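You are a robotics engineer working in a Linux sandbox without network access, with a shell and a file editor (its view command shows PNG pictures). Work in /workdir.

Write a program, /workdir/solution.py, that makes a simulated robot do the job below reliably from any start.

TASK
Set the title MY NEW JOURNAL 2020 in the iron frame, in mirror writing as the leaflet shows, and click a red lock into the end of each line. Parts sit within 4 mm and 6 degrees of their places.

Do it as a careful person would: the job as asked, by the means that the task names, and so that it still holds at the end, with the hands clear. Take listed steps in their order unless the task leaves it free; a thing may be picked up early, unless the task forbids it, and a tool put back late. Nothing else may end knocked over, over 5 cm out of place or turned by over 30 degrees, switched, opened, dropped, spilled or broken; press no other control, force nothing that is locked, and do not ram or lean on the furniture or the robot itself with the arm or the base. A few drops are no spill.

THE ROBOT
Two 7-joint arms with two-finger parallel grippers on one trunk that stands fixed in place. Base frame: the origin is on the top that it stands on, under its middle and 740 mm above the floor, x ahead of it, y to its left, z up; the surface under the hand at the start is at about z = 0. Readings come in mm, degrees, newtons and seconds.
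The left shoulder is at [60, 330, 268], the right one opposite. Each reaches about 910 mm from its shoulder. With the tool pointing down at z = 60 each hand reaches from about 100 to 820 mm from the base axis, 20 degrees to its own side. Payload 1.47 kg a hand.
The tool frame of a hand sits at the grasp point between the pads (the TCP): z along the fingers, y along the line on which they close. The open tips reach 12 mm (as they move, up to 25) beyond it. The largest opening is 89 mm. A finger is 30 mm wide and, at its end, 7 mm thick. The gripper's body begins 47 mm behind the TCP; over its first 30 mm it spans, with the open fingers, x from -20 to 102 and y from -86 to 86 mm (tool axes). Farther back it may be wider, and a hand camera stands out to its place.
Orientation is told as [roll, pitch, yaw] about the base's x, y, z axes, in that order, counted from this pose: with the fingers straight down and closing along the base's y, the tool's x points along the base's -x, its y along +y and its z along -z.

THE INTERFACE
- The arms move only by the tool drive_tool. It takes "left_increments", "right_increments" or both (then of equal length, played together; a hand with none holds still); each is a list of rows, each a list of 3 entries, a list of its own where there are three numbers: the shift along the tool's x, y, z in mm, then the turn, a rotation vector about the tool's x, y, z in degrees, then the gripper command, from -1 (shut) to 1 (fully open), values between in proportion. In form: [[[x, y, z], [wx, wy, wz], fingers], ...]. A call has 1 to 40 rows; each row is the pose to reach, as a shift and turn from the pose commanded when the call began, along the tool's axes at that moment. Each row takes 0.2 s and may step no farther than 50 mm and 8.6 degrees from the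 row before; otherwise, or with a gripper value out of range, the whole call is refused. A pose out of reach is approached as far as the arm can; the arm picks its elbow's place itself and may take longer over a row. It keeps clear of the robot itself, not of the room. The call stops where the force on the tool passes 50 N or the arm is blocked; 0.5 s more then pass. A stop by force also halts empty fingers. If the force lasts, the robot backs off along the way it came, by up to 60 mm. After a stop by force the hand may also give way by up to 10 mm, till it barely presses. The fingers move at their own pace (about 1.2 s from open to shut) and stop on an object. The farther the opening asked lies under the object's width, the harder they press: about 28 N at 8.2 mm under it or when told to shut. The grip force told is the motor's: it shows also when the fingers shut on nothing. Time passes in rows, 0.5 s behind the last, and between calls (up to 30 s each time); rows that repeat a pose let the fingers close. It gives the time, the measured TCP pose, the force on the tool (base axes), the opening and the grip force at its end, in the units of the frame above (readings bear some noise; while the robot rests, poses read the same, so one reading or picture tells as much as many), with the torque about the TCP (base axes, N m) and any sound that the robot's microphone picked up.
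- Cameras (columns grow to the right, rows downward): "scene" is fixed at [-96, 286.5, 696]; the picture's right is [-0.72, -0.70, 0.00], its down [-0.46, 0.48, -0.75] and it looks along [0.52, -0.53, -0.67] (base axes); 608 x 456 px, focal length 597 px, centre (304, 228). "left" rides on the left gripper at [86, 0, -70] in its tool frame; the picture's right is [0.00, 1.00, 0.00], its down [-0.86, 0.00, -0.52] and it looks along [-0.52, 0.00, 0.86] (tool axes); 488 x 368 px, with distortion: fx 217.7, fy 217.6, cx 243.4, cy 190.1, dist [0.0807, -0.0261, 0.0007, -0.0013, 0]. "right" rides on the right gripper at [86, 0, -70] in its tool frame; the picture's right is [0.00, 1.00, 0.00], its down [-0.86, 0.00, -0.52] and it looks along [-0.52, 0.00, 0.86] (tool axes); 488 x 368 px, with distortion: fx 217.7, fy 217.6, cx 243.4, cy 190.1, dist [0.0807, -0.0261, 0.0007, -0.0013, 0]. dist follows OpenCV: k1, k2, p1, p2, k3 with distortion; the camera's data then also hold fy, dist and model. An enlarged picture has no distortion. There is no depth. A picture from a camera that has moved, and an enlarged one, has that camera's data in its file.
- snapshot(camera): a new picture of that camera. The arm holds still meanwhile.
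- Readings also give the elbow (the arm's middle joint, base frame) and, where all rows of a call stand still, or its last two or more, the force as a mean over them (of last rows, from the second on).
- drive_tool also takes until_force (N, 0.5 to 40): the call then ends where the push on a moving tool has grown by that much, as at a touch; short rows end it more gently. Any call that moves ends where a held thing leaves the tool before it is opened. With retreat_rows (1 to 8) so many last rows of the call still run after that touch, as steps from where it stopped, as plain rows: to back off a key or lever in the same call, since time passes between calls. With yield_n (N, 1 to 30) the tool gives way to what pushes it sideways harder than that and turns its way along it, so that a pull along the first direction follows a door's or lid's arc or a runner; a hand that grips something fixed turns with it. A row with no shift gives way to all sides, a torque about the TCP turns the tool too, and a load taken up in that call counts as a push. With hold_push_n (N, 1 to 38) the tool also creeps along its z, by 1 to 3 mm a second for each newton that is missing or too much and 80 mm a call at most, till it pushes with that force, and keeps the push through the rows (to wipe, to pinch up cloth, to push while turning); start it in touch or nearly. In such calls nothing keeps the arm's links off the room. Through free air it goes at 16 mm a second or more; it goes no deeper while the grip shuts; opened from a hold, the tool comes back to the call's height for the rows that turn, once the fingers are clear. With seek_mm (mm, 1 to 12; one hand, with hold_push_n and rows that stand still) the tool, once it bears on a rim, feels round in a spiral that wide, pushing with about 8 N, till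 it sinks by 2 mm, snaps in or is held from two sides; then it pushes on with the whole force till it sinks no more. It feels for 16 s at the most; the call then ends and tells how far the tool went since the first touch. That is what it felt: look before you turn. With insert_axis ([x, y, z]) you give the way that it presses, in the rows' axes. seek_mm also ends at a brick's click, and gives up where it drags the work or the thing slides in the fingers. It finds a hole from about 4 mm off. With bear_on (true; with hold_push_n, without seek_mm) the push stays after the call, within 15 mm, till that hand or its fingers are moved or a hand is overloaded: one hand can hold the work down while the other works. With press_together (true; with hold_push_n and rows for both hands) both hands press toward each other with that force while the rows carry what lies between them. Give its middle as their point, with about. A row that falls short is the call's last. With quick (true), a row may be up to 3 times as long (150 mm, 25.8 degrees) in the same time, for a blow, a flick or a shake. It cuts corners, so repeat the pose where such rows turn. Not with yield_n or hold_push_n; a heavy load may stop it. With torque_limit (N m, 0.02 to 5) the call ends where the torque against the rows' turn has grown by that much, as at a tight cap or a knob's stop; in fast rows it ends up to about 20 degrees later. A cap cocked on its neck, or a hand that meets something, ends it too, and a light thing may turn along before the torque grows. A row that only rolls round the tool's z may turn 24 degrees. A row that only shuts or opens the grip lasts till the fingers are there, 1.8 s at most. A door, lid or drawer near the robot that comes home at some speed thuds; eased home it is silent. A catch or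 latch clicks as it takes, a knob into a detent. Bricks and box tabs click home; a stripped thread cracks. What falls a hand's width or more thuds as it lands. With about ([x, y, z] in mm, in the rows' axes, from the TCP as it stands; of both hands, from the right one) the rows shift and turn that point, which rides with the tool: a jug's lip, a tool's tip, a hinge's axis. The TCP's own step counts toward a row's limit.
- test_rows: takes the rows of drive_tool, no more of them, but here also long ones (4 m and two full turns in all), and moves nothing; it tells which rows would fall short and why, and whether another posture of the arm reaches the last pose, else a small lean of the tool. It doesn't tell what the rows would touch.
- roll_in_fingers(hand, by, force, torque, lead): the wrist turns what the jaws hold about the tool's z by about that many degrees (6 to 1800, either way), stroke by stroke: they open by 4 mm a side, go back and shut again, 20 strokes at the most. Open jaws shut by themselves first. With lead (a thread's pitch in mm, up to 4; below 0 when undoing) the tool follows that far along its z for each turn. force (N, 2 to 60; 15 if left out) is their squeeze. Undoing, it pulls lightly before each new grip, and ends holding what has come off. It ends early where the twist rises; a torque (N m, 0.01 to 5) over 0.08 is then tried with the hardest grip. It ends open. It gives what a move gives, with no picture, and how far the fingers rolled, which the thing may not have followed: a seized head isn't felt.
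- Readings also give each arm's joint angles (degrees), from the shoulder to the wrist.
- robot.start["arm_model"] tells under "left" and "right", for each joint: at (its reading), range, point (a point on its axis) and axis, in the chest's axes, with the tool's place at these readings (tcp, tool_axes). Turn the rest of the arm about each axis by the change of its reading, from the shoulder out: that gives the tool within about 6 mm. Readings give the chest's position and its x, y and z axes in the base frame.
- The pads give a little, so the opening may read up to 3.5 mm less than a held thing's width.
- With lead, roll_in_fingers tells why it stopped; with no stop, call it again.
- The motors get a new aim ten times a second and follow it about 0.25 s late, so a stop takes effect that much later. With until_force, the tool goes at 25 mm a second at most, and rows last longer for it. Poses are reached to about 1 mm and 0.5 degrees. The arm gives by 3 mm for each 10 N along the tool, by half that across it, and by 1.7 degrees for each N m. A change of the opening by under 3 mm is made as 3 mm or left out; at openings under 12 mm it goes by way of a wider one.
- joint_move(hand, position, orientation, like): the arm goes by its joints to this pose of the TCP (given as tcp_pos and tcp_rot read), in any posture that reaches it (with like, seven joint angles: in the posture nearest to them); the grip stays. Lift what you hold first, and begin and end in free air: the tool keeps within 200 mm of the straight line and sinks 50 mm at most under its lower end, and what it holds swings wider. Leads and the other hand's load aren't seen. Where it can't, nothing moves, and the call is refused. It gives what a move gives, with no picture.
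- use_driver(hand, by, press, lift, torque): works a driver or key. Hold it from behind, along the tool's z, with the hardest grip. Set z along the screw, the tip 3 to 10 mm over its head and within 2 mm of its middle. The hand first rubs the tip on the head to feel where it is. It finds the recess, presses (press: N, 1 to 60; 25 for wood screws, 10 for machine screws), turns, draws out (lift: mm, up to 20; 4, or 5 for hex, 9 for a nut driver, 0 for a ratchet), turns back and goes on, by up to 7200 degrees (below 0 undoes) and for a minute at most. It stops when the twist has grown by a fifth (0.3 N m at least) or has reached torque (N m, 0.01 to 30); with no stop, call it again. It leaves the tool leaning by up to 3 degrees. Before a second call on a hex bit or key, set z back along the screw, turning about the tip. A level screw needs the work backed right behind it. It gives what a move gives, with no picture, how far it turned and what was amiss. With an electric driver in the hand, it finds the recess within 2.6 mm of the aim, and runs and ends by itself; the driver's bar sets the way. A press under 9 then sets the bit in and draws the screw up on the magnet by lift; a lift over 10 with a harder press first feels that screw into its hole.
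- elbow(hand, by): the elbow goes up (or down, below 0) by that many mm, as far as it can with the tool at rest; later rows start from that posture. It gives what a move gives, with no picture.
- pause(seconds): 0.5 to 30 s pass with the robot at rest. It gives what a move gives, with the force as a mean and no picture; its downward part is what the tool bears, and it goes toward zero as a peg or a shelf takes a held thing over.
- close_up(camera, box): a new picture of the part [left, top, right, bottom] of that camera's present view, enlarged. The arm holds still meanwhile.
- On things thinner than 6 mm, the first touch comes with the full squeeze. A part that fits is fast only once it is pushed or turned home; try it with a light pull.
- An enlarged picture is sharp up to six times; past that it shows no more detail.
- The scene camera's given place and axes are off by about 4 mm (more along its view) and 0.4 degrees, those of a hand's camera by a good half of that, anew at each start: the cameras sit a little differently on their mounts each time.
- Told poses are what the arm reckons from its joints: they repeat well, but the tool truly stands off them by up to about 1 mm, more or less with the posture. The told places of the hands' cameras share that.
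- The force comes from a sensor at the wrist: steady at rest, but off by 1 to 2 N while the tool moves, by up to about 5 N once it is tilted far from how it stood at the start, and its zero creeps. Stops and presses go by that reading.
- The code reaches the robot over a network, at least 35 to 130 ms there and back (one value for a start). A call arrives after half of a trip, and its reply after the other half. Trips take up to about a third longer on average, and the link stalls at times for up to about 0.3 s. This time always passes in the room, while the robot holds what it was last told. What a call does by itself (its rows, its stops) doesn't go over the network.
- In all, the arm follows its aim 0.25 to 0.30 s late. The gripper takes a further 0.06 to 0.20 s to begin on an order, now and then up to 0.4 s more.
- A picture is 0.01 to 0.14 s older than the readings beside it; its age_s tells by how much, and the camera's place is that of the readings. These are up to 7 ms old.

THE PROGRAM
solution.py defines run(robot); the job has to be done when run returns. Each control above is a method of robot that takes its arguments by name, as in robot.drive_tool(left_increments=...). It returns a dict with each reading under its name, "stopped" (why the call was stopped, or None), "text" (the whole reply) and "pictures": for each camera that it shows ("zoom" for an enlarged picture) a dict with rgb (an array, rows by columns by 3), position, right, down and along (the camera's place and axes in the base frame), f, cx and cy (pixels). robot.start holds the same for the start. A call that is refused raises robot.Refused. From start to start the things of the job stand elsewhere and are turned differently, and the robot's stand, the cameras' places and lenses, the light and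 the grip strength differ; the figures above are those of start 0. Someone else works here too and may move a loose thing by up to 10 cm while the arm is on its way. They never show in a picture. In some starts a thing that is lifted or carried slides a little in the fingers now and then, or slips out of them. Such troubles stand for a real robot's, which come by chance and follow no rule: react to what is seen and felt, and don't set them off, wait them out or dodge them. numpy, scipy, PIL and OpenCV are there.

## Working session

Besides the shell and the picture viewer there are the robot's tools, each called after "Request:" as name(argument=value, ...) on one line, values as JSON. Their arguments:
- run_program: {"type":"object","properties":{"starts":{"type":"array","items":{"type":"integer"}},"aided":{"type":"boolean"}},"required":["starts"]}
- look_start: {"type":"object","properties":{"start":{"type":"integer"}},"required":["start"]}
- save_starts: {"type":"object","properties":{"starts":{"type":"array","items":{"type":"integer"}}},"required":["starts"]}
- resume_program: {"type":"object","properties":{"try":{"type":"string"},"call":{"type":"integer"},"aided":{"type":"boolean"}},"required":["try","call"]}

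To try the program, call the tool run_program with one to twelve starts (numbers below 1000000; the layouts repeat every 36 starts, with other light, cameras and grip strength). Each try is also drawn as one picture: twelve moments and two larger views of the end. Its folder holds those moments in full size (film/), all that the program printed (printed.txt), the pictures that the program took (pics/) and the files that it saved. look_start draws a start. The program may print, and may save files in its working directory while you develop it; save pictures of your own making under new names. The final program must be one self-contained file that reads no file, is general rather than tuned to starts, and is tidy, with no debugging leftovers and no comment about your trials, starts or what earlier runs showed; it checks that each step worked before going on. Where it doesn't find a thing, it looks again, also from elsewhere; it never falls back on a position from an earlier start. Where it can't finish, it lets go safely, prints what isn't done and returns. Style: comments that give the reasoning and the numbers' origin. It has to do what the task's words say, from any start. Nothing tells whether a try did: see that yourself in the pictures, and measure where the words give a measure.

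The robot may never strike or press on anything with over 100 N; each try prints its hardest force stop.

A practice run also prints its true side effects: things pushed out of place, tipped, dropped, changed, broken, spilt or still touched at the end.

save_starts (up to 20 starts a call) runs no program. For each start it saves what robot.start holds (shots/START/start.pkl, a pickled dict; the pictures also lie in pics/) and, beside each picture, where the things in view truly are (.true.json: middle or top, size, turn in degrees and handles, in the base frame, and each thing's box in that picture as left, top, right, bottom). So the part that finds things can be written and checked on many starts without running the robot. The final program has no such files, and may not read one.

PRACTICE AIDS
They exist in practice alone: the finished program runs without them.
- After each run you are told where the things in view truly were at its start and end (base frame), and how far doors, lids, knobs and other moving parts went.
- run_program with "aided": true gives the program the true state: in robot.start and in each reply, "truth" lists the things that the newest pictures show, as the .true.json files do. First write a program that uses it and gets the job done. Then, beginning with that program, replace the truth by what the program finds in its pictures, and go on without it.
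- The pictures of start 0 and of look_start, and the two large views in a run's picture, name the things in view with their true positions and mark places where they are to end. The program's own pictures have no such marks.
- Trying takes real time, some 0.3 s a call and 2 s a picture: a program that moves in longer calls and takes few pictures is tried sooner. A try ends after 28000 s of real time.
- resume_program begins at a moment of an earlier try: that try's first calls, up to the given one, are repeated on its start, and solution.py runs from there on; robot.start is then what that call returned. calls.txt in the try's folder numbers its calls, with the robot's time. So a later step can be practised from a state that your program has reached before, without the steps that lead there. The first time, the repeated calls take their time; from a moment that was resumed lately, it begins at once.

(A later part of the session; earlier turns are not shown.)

```bash
cd /workdir; wc -l src/*; cat src/00_head* src/10_vision_core*
```

```text
   14 src/00_head.py
  170 src/10_vision_core.py
  190 src/20_parts.py
   84 src/25_frame.py
   70 src/30_room.py
  134 src/40_arm.py
  121 src/45_routes.py
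  141 src/50_motion.py
  194 src/60_survey.py
  169 src/70_hands.py
  170 src/80_job.py
 1457 total
import collections
import contextlib
import copy
import functools
import itertools

import cv2
import numpy as np
from scipy.ndimage import (distance_transform_edt, grey_closing, maximum_filter, maximum_filter1d,
                           minimum_filter1d)
from scipy.optimize import least_squares
from scipy.sparse.csgraph import dijkstra
from scipy.spatial.transform import Rotation

# ---------------------------------------------------------------- geometry

def pose(x=0.0, y=0.0, z=0.0, yaw=0.0, pitch=0.0, roll=0.0):
    """4x4 matrix of a place (mm) and a turn (degrees)."""
    (cy, cp, cr), (sy, sp, sr) = (f(np.radians([yaw, pitch, roll])) for f in (np.cos, np.sin))
    return np.array([[cy * cp, cy * sp * sr - sy * cr, cy * sp * cr + sy * sr, x],
                     [sy * cp, sy * sp * sr + cy * cr, sy * sp * cr - cy * sr, y],
                     [-sp, cp * sr, cp * cr, z],
                     [0.0, 0.0, 0.0, 1.0]])


def moved(T, points):
    return np.asarray(points, float) @ T[:3, :3].T + T[:3, 3]


def yaw_of(T):
    return float(np.degrees(np.arctan2(T[1, 0], T[0, 0])))


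def wrap(angle, period=360.0):
    return (angle + period / 2) % period - period / 2


def corners(low, high):
    return np.array(list(itertools.product(*zip(low, high))), float)


# "Hand" poses have z up along the wrist and x away from the camera, so that their roll, pitch
# and yaw are the numbers the robot tells. FLIP takes them to the tool's own axes and back.
FLIP = np.diag([-1.0, 1.0, -1.0, 1.0])


def hand_pose(reading, side="right"):
    return pose(*reading[side + "_tcp_pos"], *reading[side + "_tcp_rot"][::-1])


# ---------------------------------------------------------------- pictures

# The hand camera as the robot's description gives it: 86 mm out, 70 mm back, leaning in by 31 deg.
CAMERA_ON_HAND = FLIP @ np.array([[0, -0.8552, -0.5182, 86], [1, 0, 0, 0],
                                  [0, -0.5182, 0.8552, -70], [0, 0, 0, 1]])


class View:
    """A picture with its camera. For a hand camera, `hand` is where the hand was and `mount`
    (shift and turn in the camera's axes) is how far the camera sits off its told place."""

    def __init__(self, picture, mount=None):
        self.rgb = picture["rgb"]
        self.size = np.array(self.rgb.shape[1::-1])
        self.focal = np.array([picture["f"], picture.get("fy", picture["f"])], float)
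        self.centre = np.array([picture["cx"], picture["cy"]], float) - 0.5   # pixel middles
        self.dist = picture.get("dist")
        self.told = np.eye(4)
        self.told[:3] = np.array([picture[k] for k in ("right", "down", "along", "position")]).T
        self.hand = self.told @ np.linalg.inv(CAMERA_ON_HAND)
        self.remount(mount)
        self.blurred = {}

    def remount(self, mount):
        self.camera = self.told if mount is None else self.told @ pose(*mount)
        self.eye = self.camera[:3, 3]
        return self

    def from_hand(self, hand):
        """The same camera as an enlarged picture has it, without distortion, for a hand there."""
        view = copy.copy(self)
        view.hand, view.told, view.dist = hand, hand @ CAMERA_ON_HAND, None
        return view.remount(None)

    def pixels(self, points):
        v = (np.asarray(points, float) - self.eye) @ self.camera[:3, :3]
        xy = v[..., :2] / np.maximum(v[..., 2:], 1e-3)
        if self.dist is not None:
            k1, k2, p1, p2 = self.dist[:4]
            x, y = xy[..., 0], xy[..., 1]
            r = np.minimum(x * x + y * y, 2.5)       # the polynomial folds back farther out
            s = 1 + k1 * r + k2 * r * r
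            xy = np.stack([x * s + 2 * p1 * x * y + p2 * (r + 2 * x * x),
                           y * s + 2 * p2 * x * y + p1 * (r + 2 * y * y)], -1)
        return xy * self.focal + self.centre

    def inside(self, uv, border=3):
        return np.all((uv >= border) & (uv <= self.size - 1 - border), axis=-1)

    def scale(self, point):
        """Pixels a millimetre at that point."""
        return self.focal[0] / max((np.asarray(point) - self.eye) @ self.camera[:3, 2], 1.0)

    def tones(self, blur):
        """The smoothed picture as brightness and two colour differences."""
        blur = round(max(blur, 0.5), 1)
        if blur not in self.blurred:
            r, g, b = cv2.split(cv2.GaussianBlur(self.rgb.astype(np.float32), (0, 0), blur))
            self.blurred[blur] = cv2.merge([(r + g + b) / 3, 1.5 * (r - g), g - b])
        return self.blurred[blur]

    def cover(self, solids, grow=2):
        """Mask of the pixels that these convex solids (arrays of corners) hide."""
        mask = np.zeros(self.rgb.shape[:2], np.uint8)
        for solid in solids:
            uv = np.clip(self.pixels(solid), -5000, 5000).round().astype(np.int32)
            cv2.fillConvexPoly(mask, cv2.convexHull(uv), 1)
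        return cv2.dilate(mask, np.ones((2 * grow + 1,) * 2, np.uint8))


def lookup(image, uv):
    """Bilinear values of the image at an array (rows x columns x 2) of pixel places."""
    uv = np.clip(uv, -1e4, 1e4).astype(np.float32)
    return cv2.remap(image, uv[..., 0], uv[..., 1], cv2.INTER_LINEAR, borderMode=cv2.BORDER_REPLICATE)


def along(segments, spacing):
    """Points spread over segments (n x 2 x 3) and the direction of the segment at each."""
    points, tangents = [], []
    for a, b in np.asarray(segments, float):
        length = np.linalg.norm(b - a)
        n = max(1, round(length / spacing))
        points.append(a + np.outer((np.arange(n) + 0.5) / n, b - a))
        tangents.append(np.tile((b - a) / length, (n, 1)))
    return np.concatenate(points), np.concatenate(tangents)


def fit_edges(shots, to_pixels, guess, spread, reaches):
    """Pull a wire model onto the edges in some pictures (Gauss-Newton with Cauchy weights).

    shots: (view, model points, their tangents, pixels a mm); to_pixels(params, view, points)
    projects the model; spread: how far each parameter is expected to be off the guess; reaches:
    how far (mm) to search for an edge in each round. Gives the parameters and the share of
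    model points that end on an edge."""
    guess, spread = np.array(guess, float), np.array(spread, float)
    params, support = guess.copy(), 0.0
    for reach in reaches:
        slopes, gaps, weights, widths = [], [], [], []
        for view, points, tangents, scale in shots:
            if not len(points):
                continue
            uv = to_pixels(params, view, points)
            t = to_pixels(params, view, points + 0.1 * tangents) - uv
            normal = t[:, ::-1] * [1, -1] / (np.linalg.norm(t, axis=1, keepdims=True) + 1e-9)
            half = max(reach * scale, 2.0)
            steps = np.linspace(-half, half, 25)
            image = view.tones(min(half / 6, 2.5))
            line = uv[:, None] + steps[:, None] * normal[:, None]
            across = max(1.0, half / 12) * normal[:, None]
            ahead, behind = lookup(image, line + across), lookup(image, line - across)
            strength = np.linalg.norm(ahead - behind, axis=2) / (ahead[..., :1].mean(axis=1) + 12)
            # The nearer of two like edges wins; a parabola gives its place between the steps.
            best = np.clip(np.argmax(np.sqrt(strength) * np.exp(-0.5 * (steps / half) ** 2)
                                     * (strength >= maximum_filter1d(strength, 3, axis=1)), axis=1), 1, 23)
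            a, b, c = (strength[np.arange(len(uv)), best + k] for k in (-1, 0, 1))
            offset = np.clip(0.5 * (a - c) / np.minimum(a - 2 * b + c, -1e-6), -1, 1)
            found = (b >= a) & (b >= c) & view.inside(uv)
            nudged = [to_pixels(params + d, view, points) - uv for d in 0.02 * np.eye(len(params))]
            slopes.append(np.einsum("knd,nd->nk", nudged, normal) / 0.02 / scale)
            gaps.append((steps[best] + offset * half / 12) / scale)
            weights.append(found * np.clip((b - 0.02) / 0.12, 0, 1))    # 0.02: grain; 0.14: clear
            widths.append(np.full(len(uv), half / scale / 3))
        if not slopes:
            break
        slope, gap, weight, width = (np.concatenate(v) for v in (slopes, gaps, weights, widths))
        step = np.zeros(len(params))
        for _ in range(4):
            miss = (gap - slope @ step) / width
            w = weight / (1 + miss ** 2) / (2 * width) ** 2
            step = np.linalg.solve(slope.T @ (slope * w[:, None]) + np.diag(spread ** -2.0),
                                   slope.T @ (w * gap) + (guess - params) / spread ** 2)
        params += step
        support = float(np.mean(np.sqrt(weight) * (np.abs(miss) < 1.5)))
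    return params, support
```

```bash
cd /workdir; cat src/20_parts* src/25_frame*
```

```text
# ---------------------------------------------------------------- the parts

# Width of each block (mm) and the outline of its raised face as seen from above, that is in
# mirror writing, in tenths of a mm about the block's middle; "/" begins another loop. Measured
# in enlarged pictures. "#" is the red lock with its three ribs; 1 and 9 are spare type.
FACES = {
    "M": (22.6, "-102,102 -45,102 0,-43 45,102 102,102 102,-102 64,-102 64,57 15,-102 -15,-102 "
                "-64,57 -64,-102 -102,-102"),
    "Y": (20.8, "-92,102 -47,102 0,17 47,102 92,102 21,-18 21,-102 -21,-102 -21,-18"),
    "*": (21.2, "0,95 15,36 67,67 36,15 95,0 36,-15 67,-67 15,-36 0,-95 -15,-36 -67,-67 -36,-15 "
                "-95,0 -36,15 -67,67 -15,36"),
    "N": (19.6, "-86,102 -47,102 -47,-44 35,102 86,102 86,-102 47,-102 47,44 -35,-102 -86,-102"),
    "E": (18.8, "-76,102 82,102 82,-102 -82,-102 -82,-68 39,-68 39,-18 -67,-18 -67,18 39,18 39,68 "
                "-76,68"),
    "W": (29.7, "-137,102 -93,102 -59,-50 -22,102 22,102 59,-50 93,102 137,102 86,-102 35,-102 0,45 "
                "-35,-102 -86,-102"),
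    "J": (15.8, "-67,102 15,102 15,68 -24,68 -24,-42 -16,-63 2,-69 19,-61 26,-38 67,-44 57,-76 "
                "35,-96 0,-102 -36,-95 -59,-74 -67,-40"),
    "O": (22.0, "0,103 45,95 77,71 95,35 99,0 95,-35 77,-71 45,-95 0,-103 -45,-95 -77,-71 -95,-35 "
                "-99,0 -95,35 -77,71 -45,95 / 0,70 34,59 52,32 56,0 52,-32 34,-59 0,-70 -34,-59 "
                "-52,-32 -56,0 -52,32 -34,59"),
    "U": (19.6, "-87,102 -44,102 -44,-28 -32,-59 0,-68 32,-59 44,-28 44,102 87,102 87,-28 75,-69 "
                "46,-94 0,-102 -46,-94 -75,-69 -87,-28"),
    "R": (20.9, "93,102 -15,102 -57,94 -80,71 -86,40 -74,6 -43,-17 -93,-102 -45,-102 -3,-25 50,-25 "
                "50,-102 93,-102 / 50,68 -14,68 -35,60 -42,40 -35,18 -14,9 50,9"),
    "A": (21.8, "-25,102 25,102 97,-102 54,-102 36,-50 -36,-50 -54,-102 -97,-102 / 0,66 26,-17 -26,-17"),
    "L": (17.5, "76,102 33,102 33,-68 -76,-68 -76,-102 76,-102"),
    "2": (22.1, "-72,99 -94,62 -86,30 -52,0 50,-61 -59,-61 -77,-51 -90,-23 -99,-23 -94,-115 95,-115 "
                "95,-74 31,-27 -1,5 -17,35 -20,77 -10,97 5,107 32,104 42,86 27,76 28,50 49,36 77,36 "
                "98,55 97,82 64,108 25,116 -36,113"),
    "0": (26.6, "0,116 45,112 85,92 113,54 122,0 113,-54 85,-92 45,-112 0,-116 -45,-112 -85,-92 "
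                "-113,-54 -122,0 -113,54 -85,92 -45,112 / 0,108 26,98 35,70 35,-70 26,-98 0,-108 "
                "-26,-98 -35,-70 -35,70 -26,98"),
    "1": (17.8, "-47,116 -11,116 77,104 77,96 35,96 35,-101 77,-105 77,-116 -77,-116 -77,-105 -47,-101"),
    "9": (25.0, "-86,92 -109,55 -114,3 -102,-51 -78,-84 -50,-103 0,-116 64,-110 100,-90 108,-65 "
                "87,-37 52,-36 33,-53 33,-72 48,-85 32,-106 5,-105 -15,-86 -26,-37 -24,-16 15,-30 "
                "54,-30 90,-17 113,14 112,60 96,88 67,107 32,116 -32,116 -57,109 / 3,105 25,98 32,80 "
                "31,1 12,-16 -15,-7 -25,15 -25,84 -16,97"),
    "#": (16.0, "-60,68 60,68 60,52 -60,52 / -60,8 60,8 60,-8 -60,-8 / -60,-52 60,-52 60,-68 -60,-68"),
}
LOCK = "#"
DEPTH = 26.0            # of every part, across the line


class Kind:
    """One sort of part. Its axes: x along the line, y to the letter's head, z up from its foot."""

    def __init__(self, name):
        self.name = name
        self.width, outline = FACES[name]
        self.body, self.height = (18.2, 19.0) if name == LOCK else (20.0, 23.2)
        self.period = 180 if name in "*NO0#" else 360      # these look the same upside down
        self.loops = [np.array([p.split(",") for p in loop.split()], float) / 10
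                      for loop in outline.split("/")]
        half = np.array([self.width, DEPTH]) / 2
        self.rim = half * [[-1, -1], [1, -1], [1, 1], [-1, 1]]
        self.corners = corners([*-half, 0], [*half, self.height])
        self.raster = self.drawn(self.loops, 0, 4)

    @staticmethod
    def drawn(loops, yaw, per_mm):
        """The loops, turned and filled, on a square 42 mm wide (rows along y)."""
        turn, n = pose(yaw=yaw)[:2, :2], 42 * per_mm
        image = np.zeros((n, n), np.uint8)
        cv2.fillPoly(image, [np.int32((loop @ turn.T * per_mm + n / 2 - 0.5) * 16) for loop in loops],
                     1, shift=4)
        return image

    def raised(self, points):
        """Whether the face stands up at these places."""
        cell = np.clip(points[..., :2] * 4 + 84, 0, 167).astype(int)
        return self.raster[cell[..., 1], cell[..., 0]] > 0

    def shaded(self, points, eye):
        """Whether the raised face hides these points of the body's top from the eye."""
        ray = (eye - points) / max(eye[2] - self.body, 1.0) * (self.height - self.body)
        return np.any([self.raised(points + k * ray) for k in (0.25, 0.5, 0.75, 1.0)], axis=0)

    def edges(self, eye):
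        """Points and tangents of the edges that show from the eye (given in the part's axes)."""
        ends = np.roll(self.rim, -1, axis=0)
        outward = [(0, -1), (1, 0), (0, 1), (-1, 0)]
        shown = [np.dot(n, eye[:2] - a) > 0.06 * eye[2] for n, a in zip(outward, self.rim)]
        box = [[(*a, z), (*b, z)] for a, b, side in zip(self.rim, ends, shown)
               for z in ((0, self.body) if side else (self.body,))]
        box += [[(*a, 0), (*a, self.body)] for k, a in enumerate(self.rim) if shown[k] or shown[k - 1]]
        face = [[(*a, self.height), (*b, self.height)]
                for loop in self.loops for a, b in zip(loop, np.roll(loop, -1, axis=0))]
        (p_box, t_box), (p_face, t_face) = along(box, 1.0), along(face, 1.3)
        seen = (p_box[:, 2] < self.body) | ~self.shaded(p_box, eye)
        # The foot of the relief is an edge of its own where its wall shows 0.7 mm wide or more.
        foot = p_face - [0, 0, self.height - self.body]
        ray = (eye - foot) / max(eye[2] - self.body, 1.0) * (self.height - self.body)
        wall = (np.abs(np.cross(ray, t_face)[:, 2]) > 0.7) & ~self.shaded(foot, eye)
        return (np.concatenate([p_box[seen], p_face, foot[wall]]),
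                np.concatenate([t_box[seen], t_face, t_face[wall]]))

    def likeness(self, view, T):
        """How well the face's shape parts the colours on top into two (0 to 1). It holds for
        black, orange or glaring faces alike."""
        x, y = np.meshgrid(np.arange(0.7 - self.width / 2, self.width / 2 - 0.6, 0.5),
                           np.arange(0.7 - DEPTH / 2, DEPTH / 2 - 0.6, 0.5))
        points = np.dstack([x, y, np.full_like(x, self.body)])
        face = self.raised(points)
        bare = ~face & ~self.shaded(points, moved(np.linalg.inv(T), view.eye))
        points[face, 2] = self.height
        uv = view.pixels(moved(T, points))
        if view.inside(uv).mean() < 0.9 or bare.sum() < 30:
            return 0.0
        colours = lookup(view.tones(0.3 * view.scale(T[:3, 3])), uv) * TONE_WEIGHTS
        a, b = colours[face], colours[bare]
        between = np.sum((a.mean(axis=0) - b.mean(axis=0)) ** 2) / 4
        return float(between / (between + (a.var(axis=0).sum() + b.var(axis=0).sum()) / 2 + 4))


KINDS = {name: Kind(name) for name in FACES}
TONE_WEIGHTS = np.float32([0.6, 1, 1])     # shadows change the brightness more than the hue


@functools.cache
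def templates():
    """Every kind at every 6 degrees on a 1 mm grid: pictures of its top and of its face."""
    keys = [(kind, yaw) for kind in KINDS.values() for yaw in range(0, kind.period, 6)]

    def coarse(loops, yaw):
        return Kind.drawn(loops, yaw, 4).reshape(42, 4, 42, 4).mean(axis=(1, 3), dtype=np.float32)

    return (keys, np.array([coarse([kind.rim * 0.96], yaw) for kind, yaw in keys]),
            np.array([coarse(kind.loops, yaw) for kind, yaw in keys]))


def fit_part(view, kind, T, spread, reaches=(1.6, 1.1, 0.7, 0.5), hidden=None):
    """Refine a part's pose on its edges; spread says how free x, y, z, yaw, pitch and roll are."""
    points, tangents = kind.edges(moved(np.linalg.inv(T), view.eye))
    if hidden is not None:
        keep = lookup(hidden, view.pixels(moved(T, points))[None])[0] == 0
        points, tangents = points[keep], tangents[keep]
    params, support = fit_edges([(view, points, tangents, view.scale(T[:3, 3]))],
                                lambda p, v, q: v.pixels(moved(T @ pose(*p), q)),
                                np.zeros(6), np.maximum(spread, 1e-3), reaches)
    return T @ pose(*params), support


def read_face(view, plane, search=8):
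    """Rank the kinds that may stand near the origin of `plane` (a pose, z up from the part's foot)
    by how much of the colour spread on their top their face explains: (score, kind, pose)."""
    keys, tops, faces = templates()
    level, relief = KINDS["M"].body, KINDS["M"].height - KINDS["M"].body
    eye = moved(np.linalg.inv(plane), view.eye)
    # Seen aslant, the relief and its walls cover the top farther on, away from the eye.
    lettered = np.array([kind.name != LOCK for kind, _ in keys])
    faces, stack = faces.copy(), faces[lettered].reshape(-1, 42)
    smears = [cv2.warpAffine(part, np.array([[1, 0, dx], [0, 1, dy]]), part.shape[::-1])
              for dx, dy in np.outer((0, 0.33, 0.67, 1), -eye[:2] * relief / (eye[2] - level))
              for part in np.array_split(stack, 2)]                 # OpenCV takes 32767 rows at most
    faces[lettered] = np.concatenate(smears).reshape(4, -1, 42, 42).max(axis=0)
    tops, faces = tops.reshape(len(keys), -1), faces.reshape(len(keys), -1)
    area = tops.sum(axis=1)
    faces -= ((faces * tops).sum(axis=1) / area)[:, None]
    faces *= tops / np.sqrt((faces ** 2 * tops).sum(axis=1, keepdims=True))

    grid = np.arange(-21 - search, 21 + search) + 0.5
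    points = np.dstack([*np.meshgrid(grid, grid), np.full((len(grid),) * 2, level)])
    image = lookup(view.tones(0.45 * view.scale(plane[:3, 3])), view.pixels(moved(plane, points)))
    image = (image - image.mean(axis=(0, 1))) * TONE_WEIGHTS
    image = np.dstack([image, (image ** 2).sum(axis=2)])
    patches = np.lib.stride_tricks.sliding_window_view(image, (42, 42), axis=(0, 1))
    patches = patches.transpose(2, 0, 1, 3, 4).reshape(4, -1, 42 * 42)
    sums = patches @ tops.T
    spread = sums[3] - (sums[:3] ** 2).sum(axis=0) / area
    score = ((patches[:3] @ faces.T) ** 2).sum(axis=0) / (spread + 10 * area)
    best = {}
    for k in np.argsort(-score.max(axis=0)):
        kind, yaw = keys[k]
        if kind not in best:
            row, column = divmod(score[:, k].argmax(), 2 * search + 1)
            shown = kind.height if kind.name == LOCK else level
            seen = np.array([column - search, row - search, level])
            x, y, _ = eye + (seen - eye) * (eye[2] - shown) / (eye[2] - level)
            best[kind] = (score[:, k].max(), kind, plane @ pose(x, y, 0, yaw))
    return list(best.values())


def recognise(view, plane, search=8):
    """The part that stands near the origin of `plane`: (certainty from 0 to 1, kind, pose)."""
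    results = []
    for _, kind, T in read_face(view, plane, search)[:5]:
        T, support = fit_part(view, kind, T, (2, 2, 0, 4, 0, 0))
        results.append((kind.likeness(view, T) * support, kind, T))
    return max(results, key=lambda result: result[0])
# ---------------------------------------------------------------- the iron frame

# The frame's axes: x along the lines to the right, y away from the robot. Sizes in mm, measured
# in pictures; the two heights by touch.
FRAME_OUTER, FRAME_INNER = (95.6, 76.1), (83.7, 64.1)       # half sizes of the iron rim
WOOD_TOP, FLOOR = 17.0, 8.0
CHANNEL_HALF = 13.5
# The leaflet's lines in its order: type from the right end on, y of the channel, half its length.
LINES = (("MY*NEW", 47.0, 76.0), ("JOURNAL", 0.0, 78.3), ("2020", -47.0, 57.9))


def rectangle(half_x, half_y, y=0.0, z=WOOD_TOP):
    return np.array([(-half_x, y - half_y, z), (half_x, y - half_y, z),
                     (half_x, y + half_y, z), (-half_x, y + half_y, z)])


def frame_shot(view, T, solids=()):
    """The frame's edges that show in this view, clear of these solids, ready for fit_edges."""
    loops = [rectangle(*FRAME_OUTER), rectangle(*FRAME_INNER)]
    loops += [rectangle(half, CHANNEL_HALF, y, z) for _, y, half in LINES for z in (WOOD_TOP, FLOOR)]
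    points, tangents = along([ends for loop in loops for ends in zip(loop, np.roll(loop, -1, 0))], 2.5)
    # A floor edge counts where its wall shows over 1.5 mm wide and it can be seen out of the channel.
    ray = moved(np.linalg.inv(T), view.eye) - points
    ray *= (WOOD_TOP - FLOOR) / ray[:, 2:]
    exit_x, exit_y = np.abs((points + ray)[:, 0]), (points + ray)[:, 1]
    clear = np.any([(exit_x < half) & (np.abs(exit_y - y) < CHANNEL_HALF) for _, y, half in LINES], axis=0)
    keep = (points[:, 2] > FLOOR) | (clear & (np.cross(tangents, ray)[:, 2] > 1.5))
    uv = view.pixels(moved(T, points))
    keep &= view.inside(uv, 8) & (lookup(view.cover(solids, 4), uv[None])[0] == 0)
    scale = view.scale(moved(T, points[keep].mean(axis=0) if keep.any() else np.zeros(3)))
    return view, points[keep], tangents[keep], scale


def fit_frame(view, T, solids=(), tilt=0.0, reaches=(3, 2, 1.4, 1, 0.7)):
    """Refine the frame's pose; also gives the share of its edges that were found. With `tilt`
    (degrees) it may leave the table's plane, which takes up the camera's own errors."""
    params, support = fit_edges([frame_shot(view, T, solids)],
                                lambda p, v, q: v.pixels(moved(T @ pose(*p), q)), np.zeros(6),
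                                np.maximum((3, 3, 3 * tilt, 2, tilt, tilt), 1e-3), reaches)
    return T @ pose(*params), support


def fit_mount(views, frames):
    """How the camera sits on the hand, and where the frame is, such that the poses that the frame
    had in these views agree. The mount is expected within 2.5 mm and 0.25 degrees, as described."""
    points = np.vstack([rectangle(*FRAME_OUTER), rectangle(40, 40)])
    seen = [view.pixels(moved(T, points)) for view, T in zip(views, frames)]

    def misses(p):
        world = moved(pose(p[0], p[1], 0, p[2]), points)
        return np.concatenate([p[3:] / [2.5, 2.5, 3.5, 0.25, 0.25, 0.25]]
                              + [(view.remount(p[3:]).pixels(world) - uv).ravel() / view.scale(world.mean(axis=0))
                                 for view, uv in zip(views, seen)])

    p = least_squares(misses, [*frames[0][:2, 3], yaw_of(frames[0]), *np.zeros(6)], loss="soft_l1").x
    return p[3:], pose(p[0], p[1], 0, p[2])


def search_frame(view, table_colour):
    """The best guess at the frame in a wide view: brown bars and bare channels inside a grey rim,
    on green. Gives (correlation, pose)."""
    cell, half = 3.0, 45
    points = np.dstack([*np.meshgrid(np.arange(0, 750, cell), np.arange(-900, 400, cell))])
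    uv = view.pixels(np.dstack([points, np.full(points.shape[:2], WOOD_TOP)]))
    tint = lookup(tints(view) - table_colour, uv)
    # Warmth over the table's: about 0.05 for iron and bright metal, 0.5 for the wood.
    image = np.dstack([np.clip((tint[..., 1] - tint[..., 0]) / 0.4, 0, 1),
                       np.linalg.norm(tint, axis=2) < TABLE_TOLERANCE]).astype(np.float32)
    image[~view.inside(uv)] = 0.3
    best = (0.0, None)
    for yaw in range(-180, 0, 3):       # its far side points away from the robot
        def filled(*loops):
            canvas = np.zeros((2 * half + 1,) * 2, np.float32)
            return cv2.fillPoly(canvas, [np.int32((moved(pose(yaw=yaw), loop)[:, :2] / cell + half) * 16)
                                         for loop in loops], 1, shift=4)

        wood = filled(rectangle(*FRAME_INNER), *(rectangle(h, CHANNEL_HALF, y) for _, y, h in LINES))
        around = filled(rectangle(*np.add(FRAME_OUTER, 9)))
        green = around - filled(rectangle(*FRAME_OUTER))
        model = np.dstack([(layer - layer.sum() / around.sum()) * around for layer in (wood, green)])
        _, score, _, (column, row) = cv2.minMaxLoc(cv2.matchTemplate(image, model, cv2.TM_CCORR))
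        if score / (model ** 2).sum() > best[0]:
            best = (score / (model ** 2).sum(), pose(*points[row + half, column + half], 0, yaw))
    return best
```

```bash
cd /workdir; cat src/30_room* src/40_arm* src/45_routes*
```

```text
# ---------------------------------------------------------------- the room

TABLE_TOLERANCE = 0.075     # half the way from the table's tint to that of white or grey things
CELL = 2.5
MAP = np.dstack(np.meshgrid(np.arange(-100, 850, CELL), np.arange(-1000, 600, CELL), [0.0],
                            indexing="ij")).reshape(380, 640, 3)
LEAFLET_SLOPE, LEAFLET_TOP = np.radians(60), 275.0      # the leaflets lean back; measured in pictures


def tints(view):
    """Log ratios green to red and green to blue, which light and shade leave alone."""
    if "tints" not in view.blurred:
        r, g, b = cv2.split(np.log(cv2.GaussianBlur(view.rgb.astype(np.float32), (0, 0), 0.8) + 8))
        view.blurred["tints"] = np.dstack([g - r, g - b])
    return view.blurred["tints"]


def table_tint(view):
    """The table's tint in this picture: the greenest of its common tints."""
    tint = tints(view)[view.rgb[..., 1] > 35]
    counts, first, second = np.histogram2d(*tint.T, bins=100, range=[[-0.5, 0.5]] * 2)
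    counts = cv2.GaussianBlur(counts, (0, 0), 1.5)
    peaks = np.argwhere((counts == maximum_filter(counts, 7)) & (counts > 0.04 * counts.max()))
    i, j = peaks[np.argmax(peaks @ [2, 1])]
    return np.float32([first[i], second[j]]) + 0.005


def cell_of(x, y):
    return (np.clip(np.round((x - MAP[0, 0, 0]) / CELL), 0, MAP.shape[0] - 1).astype(int),
            np.clip(np.round((y - MAP[0, 0, 1]) / CELL), 0, MAP.shape[1] - 1).astype(int))


class Room:
    """Where bare table has been seen, and from that the tall things which the arm must keep off:
    the walls at the table's right and far edges and the leaflets along its back. What has not
    been seen counts as one of them."""

    def __init__(self):
        self.table = np.zeros(MAP.shape[:2], bool)
        self.wall = self.back = self.foot = self.leaflet_gap = None

    def add(self, view, doubt, table_colour):
        """Enter what this view shows; `doubt` is how many pixels its camera's told place may be off."""
        uv = view.pixels(MAP)
        green = np.linalg.norm(tints(view) - table_colour, axis=2) < TABLE_TOLERANCE
        green = cv2.morphologyEx(np.uint8(green & (view.rgb[..., 1] > 25)), cv2.MORPH_OPEN, np.ones((3, 3)))
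        _, labels, stats, _ = cv2.connectedComponentsWithStats(green)
        green &= stats[labels, cv2.CC_STAT_AREA] > 400       # specks may be anything
        green = cv2.erode(green, np.ones((2 * doubt + 1,) * 2))
        self.table |= (lookup(green, uv) > 0) & view.inside(uv)
        rows, columns = (np.flatnonzero(self.table.sum(axis=k) * CELL >= 40) for k in (0, 1))
        if not len(rows) or not len(columns):
            return
        # A leaflet's foot is where, past the middle of the work, the table stays hidden for 120 mm.
        hidden = minimum_filter1d(np.uint8(~self.table), 48, axis=0, origin=-24, mode="constant", cval=1)
        hidden[MAP[:, 0, 0] < 400] = 0
        hidden[-1] = 1
        self.foot = grey_closing(MAP[hidden.argmax(axis=0), 0, 0], 33)    # parts notch it by up to 80 mm
        self.wall = MAP[0, rows[0], 1]
        # Where only leaflets show along the back, the wall is at least their own depth behind them.
        self.back = max(MAP[columns[-1], 0, 0], np.median(self.foot[rows]) + 140)
        self.foot[MAP[0, :, 1] < self.wall + 10] = np.inf
        self.leaflet_gap = distance_transform_edt(MAP[..., 0] < self.foot,
                                                  sampling=(CELL * np.sin(LEAFLET_SLOPE), CELL))

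    def gap(self, points):
        """Distance of these points from the walls and the leaflets."""
        x, y, z = np.moveaxis(points, -1, 0)
        slope = self.leaflet_gap[cell_of(x - np.minimum(z, LEAFLET_TOP) / np.tan(LEAFLET_SLOPE), y)]
        return np.min([y - self.wall, self.back - x, np.hypot(slope, np.maximum(z - LEAFLET_TOP, 0))], axis=0)
# ---------------------------------------------------------------- the arm's shape and postures

# The right arm with all joints at zero, from its shoulder: robot.start["arm_model"] turned back
# to zero. The joints turn about z, y, z, y, z, y, z. The left arm is its mirror image.
SHOULDER = np.array([60.0, -330.0, 268.0])
PIVOTS = np.array([(0, 0, 0), (0, 0, 0), (0, 0, 293), (52.5, 0, 293), (-25, 0, 635.5), (-25, 0, 635.5),
                   (-101, 0, 732.5)])
HAND_AT_ZERO = pose(-101, 0, 882.4, roll=180)
JOINT_RANGE = np.array([(-175, -116, -175, -3, -175, -95, -175), (175, 118, 175, 181, 175, 178, 175)])
MIRROR = {"right": np.eye(4), "left": np.diag([1.0, -1.0, 1.0, 1.0])}

# Capsules (end, end, radius) round the links behind joints 1 to 6, laid over pictures of the arm.
LINKS = ([((0, -8, 0), (0, 30, 0), 48)],
         [((0, 82, 0), (0, 82, 115), 48), ((0, 82, 112), (0, 0, 112), 46)],
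         [((0, 0, 110), (0, 0, 210), 45), ((0, 0, 210), (12, 30, 280), 44), ((12, 30, 280), (52, 25, 293), 45)],
         [((52, 25, 293), (52, -70, 293), 46), ((52, -70, 293), (-25, -65, 360), 45),
          ((-25, -65, 360), (-25, 0, 360), 44)],
         [((-25, 0, 360), (-25, 0, 480), 43), ((-25, 0, 480), (-25, -62, 570), 32),
          ((-25, -62, 570), (-25, -58, 635), 38)],
         [((-25, -20, 635), (-25, 5, 635), 45), ((-25, 0, 635), (-101, 0, 640), 42),
          ((-50, 0, 660), (-101, 0, 690), 39), ((-101, 0, 640), (-101, 0, 720), 39)])
ELBOW_PLAY = (0, 8, 15, 15, 10, 4)      # extra room for each link, since the arm shifts its elbow itself
TIP, FINGER_HALF = 25.8, 15.5           # how far the tips reach past the TCP on a block; half their width
FULL_OPENING = 89.0


def spheres(capsules):
    """Rows of x, y, z and radius that fill these capsules."""
    return np.array([(*point, radius) for a, b, radius in capsules
                     for point in np.linspace(a, b, int(np.linalg.norm(np.subtract(a, b)) / radius / 1.1) + 2)])


LINK_SPHERES = [spheres(link) for link in LINKS]


@functools.cache
def gripper_spheres(opening):
    """The gripper in the hand's axes: cable box, camera on its stalk and flange, and on each side
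    the body, the linkage, the finger and its thin end."""
    capsules = [((40, 0, 98), (40, 0, 106), 20), ((-80, 0, 95), (-35, 0, 120), 14), ((0, 0, 140), (0, 0, 175), 37)]
    for s in (-1, 1):
        y = opening / 2
        capsules += [((-92, s * 6, 82), (-92, s * 6, 86), 21), ((0, s * 28, 68), (0, s * 24, 125), 28),
                     ((0, s * 38, 160), (0, s * 38, 170), 15), ((0, s * (y + 10), 28), (0, s * (y + 33), 52), 18),
                     ((0, s * (y + 33), 52), (0, s * 40, 85), 18),
                     ((-12.5, s * (y + 3.75), -22), (12.5, s * (y + 3.75), -22), 4)]
        capsules += [((x, s * (y + 7), -10), (x, s * (y + 7), 18), 7.5) for x in (-9, 0, 9)]
    return spheres(capsules)


def gripper_solids(hand, opening):
    """Corners of the fingers and their linkages as they stand in the hand camera's picture."""
    y = opening / 2
    return [moved(hand, corners(*box) * [1, side, 1]) for side in (-1, 1) for box in (
        ((-16, y, -26.5), (16, y + 8.5, -14)), ((-16, y, -16), (16, y + 15, 14)), ((-18, y, 6), (18, y + 27, 48)),
        ((-18, y, 25), (18, y + 52, 66)))]


def turns(axis, degrees):
    return Rotation.from_rotvec(np.outer(degrees, np.eye(3)[axis]), degrees=True).as_matrix()


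def link_poses(postures):
    """For n postures, where the six links and the hand of the right arm are: 7 x n x 4 x 4."""
    postures = np.atleast_2d(postures)
    T, step, poses = pose(*SHOULDER), np.tile(np.eye(4), (len(postures), 1, 1)), []
    for joint, pivot in enumerate(PIVOTS):
        step[:, :3, :3] = turns(2 - joint % 2, postures[:, joint])
        step[:, :3, 3] = pivot - step[:, :3, :3] @ pivot
        T = T @ step
        poses.append(T)
    return np.array(poses[:6] + [T @ HAND_AT_ZERO])


def hand_at(posture):
    return link_poses(posture)[6, 0]


def elbow_at(posture):
    return moved(link_poses(posture)[2, 0], PIVOTS[3])


def arm_spheres(postures, hand):
    """For each link and for the hand (given as its own spheres), n x m x 4 spheres in the room."""
    return [np.dstack([np.einsum("nij,mj->nmi", T[:, :3, :3], ball[:, :3]) + T[:, None, :3, 3],
                       np.tile(ball[:, 3], (len(T), 1))])
            for T, ball in zip(link_poses(postures), LINK_SPHERES + [hand])]


def postures_for(T):
    """The right arm's postures that put the hand at T, for every other degree of the last joint.
    With that joint given, the wrist's place is known, hence the elbow's bend; and the elbow
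    lies where the forearm stands square to the sixth axis."""
    upper, fore = PIVOTS[3], PIVOTS[4] - PIVOTS[3]
    a, b = np.linalg.norm(upper), np.linalg.norm(fore)
    reach = T[:3, 3] - SHOULDER
    flat = 180 - yaw_of(T) + np.degrees(np.arctan2(reach[1], reach[0]))     # the arm lies in one plane
    q7 = np.tile(wrap(flat + np.arange(0, 360, 2.0)), 2)
    wrist_axes = T[:3, :3] @ HAND_AT_ZERO[:3, :3] @ turns(2, -q7)
    v = reach - wrist_axes @ (HAND_AT_ZERO[:3, 3] - PIVOTS[5])
    length = np.linalg.norm(v, axis=1)
    u, sixth = v / length[:, None], wrist_axes[:, :, 1]
    with np.errstate(invalid="ignore", divide="ignore"):
        q4 = (np.arctan2(upper[0], upper[2]) - np.arctan2(fore[0], fore[2])
              + np.arccos((length ** 2 - a * a - b * b) / (2 * a * b)))
        delta = np.arctan2(upper[0] + fore[0] * np.cos(q4) + fore[2] * np.sin(q4),
                           upper[2] - fore[0] * np.sin(q4) + fore[2] * np.cos(q4))
        slant = np.sum(sixth * u, axis=1)
        swivel = np.arccos(-slant / np.sqrt(1 - slant ** 2) / np.tan(q4 - delta)) * np.repeat([1, -1], 180)
        first = (sixth - slant[:, None] * u) / np.sqrt(1 - slant ** 2)[:, None]
    m = np.cos(swivel)[:, None] * first + np.sin(swivel)[:, None] * np.cross(u, first)
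    ok = np.isfinite(m).all(axis=1)
    if not ok.any():
        return np.zeros((0, 7))
    q4, q7 = np.degrees(q4[ok]), q7[ok]
    R = np.stack([m, np.cross(u, m), u], axis=2)[ok] @ turns(1, -np.degrees(delta[ok]))
    W = (R @ turns(1, q4)).transpose(0, 2, 1) @ wrist_axes[ok]
    q1, q2, q3, q5, q6 = np.degrees([np.arctan2(R[:, 1, 2], R[:, 0, 2]), np.arccos(np.clip(R[:, 2, 2], -1, 1)),
                                     np.arctan2(R[:, 2, 1], -R[:, 2, 0]), np.arctan2(-W[:, 0, 1], W[:, 1, 1]),
                                     np.arctan2(-W[:, 2, 0], W[:, 2, 2])])
    postures = np.vstack([np.c_[q1, q2, q3, q4, q5, q6, q7], np.c_[wrap(q1 + 180), -q2, wrap(q3 + 180), q4, q5, q6, q7]])
    return postures[np.all((postures > JOINT_RANGE[0] + 3) & (postures < JOINT_RANGE[1] - 3), axis=1)]


def strain(postures):
    """How far postures are from the plain one (all in one upright plane, no joint near its stop)."""
    slack = np.minimum(postures - JOINT_RANGE[0], JOINT_RANGE[1] - postures)
    return (np.abs(postures[..., 2]) + np.abs(postures[..., 4])) / 2 + 6 * np.maximum(14 - slack, 0).sum(axis=-1)


def nearest_posture(T, like):
    """The posture for T that the arm gets to from `like` with the least motion, or None."""
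    postures = postures_for(T)
    return postures[np.linalg.norm(postures - like, axis=1).argmin()] if len(postures) else None
# ---------------------------------------------------------------- keeping clear

# The robot's own stand as boxes (pose, half sizes): the pole, its foot and its bracket.
STAND = [(pose(z=400), (16, 16, 400)), (pose(z=50), (48, 48, 50)), (pose(-19, 0, 110), (92, 27, 13))]
PEDESTAL = spheres([((60, -330, 20), (60, -330, 268), 48), ((60, -330, -10), (60, -330, -9), 68)])
TRAVEL_FLOOR = FLOOR + KINDS["M"].height + 5    # no loose thing stands higher than the set type


def box_gap(balls, boxes):
    """Least distance of each set of spheres (n x m x 4) from these boxes."""
    gap = np.full(len(balls), np.inf)
    for T, half in boxes:
        out = np.abs((balls[..., :3] - T[:3, 3]) @ T[:3, :3]) - half
        distance = np.linalg.norm(np.maximum(out, 0), axis=-1) + np.minimum(out.max(axis=-1), 0)
        gap = np.minimum(gap, (distance - balls[..., 3]).min(axis=-1))
    return gap


def ball_gap(balls, others):
    """Least distance of each set of spheres from other spheres (one set for all, or one each)."""
    a, b = balls[..., :3], others[..., :3]
    square = (a * a).sum(-1)[..., None] + (b * b).sum(-1)[..., None, :] - 2 * a @ np.swapaxes(b, -1, -2)
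    return (np.sqrt(np.maximum(square, 0)) - balls[..., 3:] - others[..., None, :, 3]).min(axis=(1, 2))


class Planner:
    """Finds postures and joint routes for one arm that keep off the room, the stand, the other arm
    and the arm itself. The left arm is worked out as a right one in the mirrored room."""

    def __init__(self, room, side):
        self.room, self.mirror = room, MIRROR[side]
        self.other_arm = PEDESTAL * [1, -1, 1, 1]
        self.random = np.random.default_rng(0)

    def note_other_arm(self, posture):
        balls = np.hstack(arm_spheres(posture, gripper_spheres(FULL_OPENING)))[0]
        self.other_arm = np.vstack([PEDESTAL, balls]) * [1, -1, 1, 1]

    def gap(self, postures, hand, floor):
        """The room to spare in each posture, with these spheres as the hand; none below `floor`."""
        links = arm_spheres(postures, hand)
        outer = np.hstack(links[4:])
        itself = ball_gap(outer[:, 3:], np.hstack([np.tile(PEDESTAL, (len(outer), 1, 1)), *links[:2]]))
        balls = np.hstack([link + [0, 0, 0, play] for link, play in zip(links, ELBOW_PLAY + (0,))])
        room = self.room.gap(balls[..., :3] * self.mirror.diagonal()[:3]) - balls[..., 3]
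        gap = np.min([room.min(axis=1), itself - 5, box_gap(balls, STAND) - 3,
                      ball_gap(balls, self.other_arm) - 20], axis=0)
        return np.where((balls[..., 2] - balls[..., 3]).min(axis=1) < floor, -np.inf, gap)

    def postures(self, T, like):
        """Some unlike postures for the hand at T, the plainest and nearest to `like` first."""
        postures, chosen = postures_for(self.mirror @ T @ self.mirror), []
        for posture in postures[np.argsort(strain(postures) + np.linalg.norm(postures - like, axis=1) / 10)]:
            if all(np.abs(posture - other).max() > 22 for other in chosen):
                chosen.append(posture)
        return np.reshape(chosen[:14], (-1, 7))

    def stops(self, start, goal):
        """Postures to go by: over both ends, and at several heights and reaches between them."""
        stops, ends = [], link_poses([start, goal])[6]
        for like, T in zip((start, goal), ends):
            inward = np.array([330, -300]) - T[:2, 3]       # towards the open middle of the work
            inward *= 60 / max(np.linalg.norm(inward), 60)
            stops += [nearest_posture(pose(*(k * inward), z) @ T, like) for k in (0, 1) for z in (50, 150)]
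        for share in (0.25, 0.5, 0.75):
            like = start + share * (goal - start)
            T, height = hand_at(like), ends[0, 2, 3] + share * (ends[1, 2, 3] - ends[0, 2, 3])
            stops += [nearest_posture(pose(z=height + z - T[2, 3]) @ T, like) for z in (3, 40, 150)]
            bearing = np.arctan2(*(T[:2, 3] - SHOULDER[:2])[::-1])
            for z, bearing in ((height + 3, bearing), (height + 150, bearing), (330, 0.0)):
                x, y = SHOULDER[:2] + 300 * np.array([np.cos(bearing), np.sin(bearing)])
                plain = postures_for(pose(x, y, z, 180 + np.degrees(bearing) - np.clip(like[6], -150, 150)))
                stops += list(plain[np.argsort(strain(plain))[:1]])
        return [stop for stop in stops if stop is not None]

    def route(self, start, goal, hand, low=False, barred=()):
        """The postures to go through by straight joint moves, or None. It is the shortest way in a
        graph of stops whose legs are checked only when needed. With `low`, height costs extra."""
        stops = self.stops(start, goal)
        for _ in range(4):
            nodes = np.array([start, goal] + stops)
            gaps = self.gap(nodes, hand, TRAVEL_FLOOR)
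            keep = (gaps > 6) | (np.arange(len(nodes)) < 2)
            nodes, gaps = nodes[keep], gaps[keep]
            cost = np.linalg.norm((nodes[:, None] - nodes) * [1, 1, 1, 1, 0.6, 0.6, 0.3], axis=2) + 12
            for leg in barred:
                a, b = (np.abs(nodes - end).max(axis=1) < 12 for end in leg)
                cost[np.ix_(a, b)] = np.inf
            checked = np.zeros(cost.shape, bool)
            for _ in range(150):
                _, before = dijkstra(cost, indices=0, return_predecessors=True)
                path = [1]
                while path[0] > 0:
                    path.insert(0, before[path[0]])
                if path[0] < 0:
                    break
                fresh = [(a, b) for a, b in zip(path, path[1:]) if not checked[a, b]]
                if not fresh:
                    return list(nodes[path[1:]])
                a, b = fresh[0]
                checked[a, b] = True
                cost[a, b] += self.leg_toll(nodes[a], nodes[b], gaps[a], gaps[b], hand, low)
            # No way among these: scatter more stops along the straight line between the ends.
            scatter = start + self.random.random((40, 1)) * (goal - start) + self.random.normal(0, 22, (40, 7))
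            stops += list(np.clip(scatter, JOINT_RANGE[0] + 6, JOINT_RANGE[1] - 6))
        return None

    def leg_toll(self, start, end, start_gap, end_gap, hand, low):
        """The extra cost of a straight joint move; infinite where it comes too near something."""
        postures = np.linspace(start, end, int(np.abs((end - start) * [1, 1, 1, 1, 0.6, 0.6, 0.3]).max() / 2) + 3)
        path = link_poses(postures)[6, :, :3, 3]
        # The ends may lie close to things; the margin grows to 14 mm within 90 mm of them.
        need = np.minimum(14, np.minimum(min(start_gap, 5) + np.linalg.norm(path - path[0], axis=1) / 10,
                                         min(end_gap, 5) + np.linalg.norm(path - path[-1], axis=1) / 10) - 2)
        # joint_move wants the tool within 200 mm of the straight line, and 50 mm of its lower end.
        astray = np.linalg.norm(path - np.linspace(path[0], path[-1], len(path)), axis=1).max()
        if astray > 150 or path[:, 2].min() < path[[0, -1], 2].min() - 30:
            return np.inf
        if np.any(self.gap(postures, hand, TRAVEL_FLOOR) < need):
            return np.inf
        return low * max(path[:, 2].max() - 100, 0)
```

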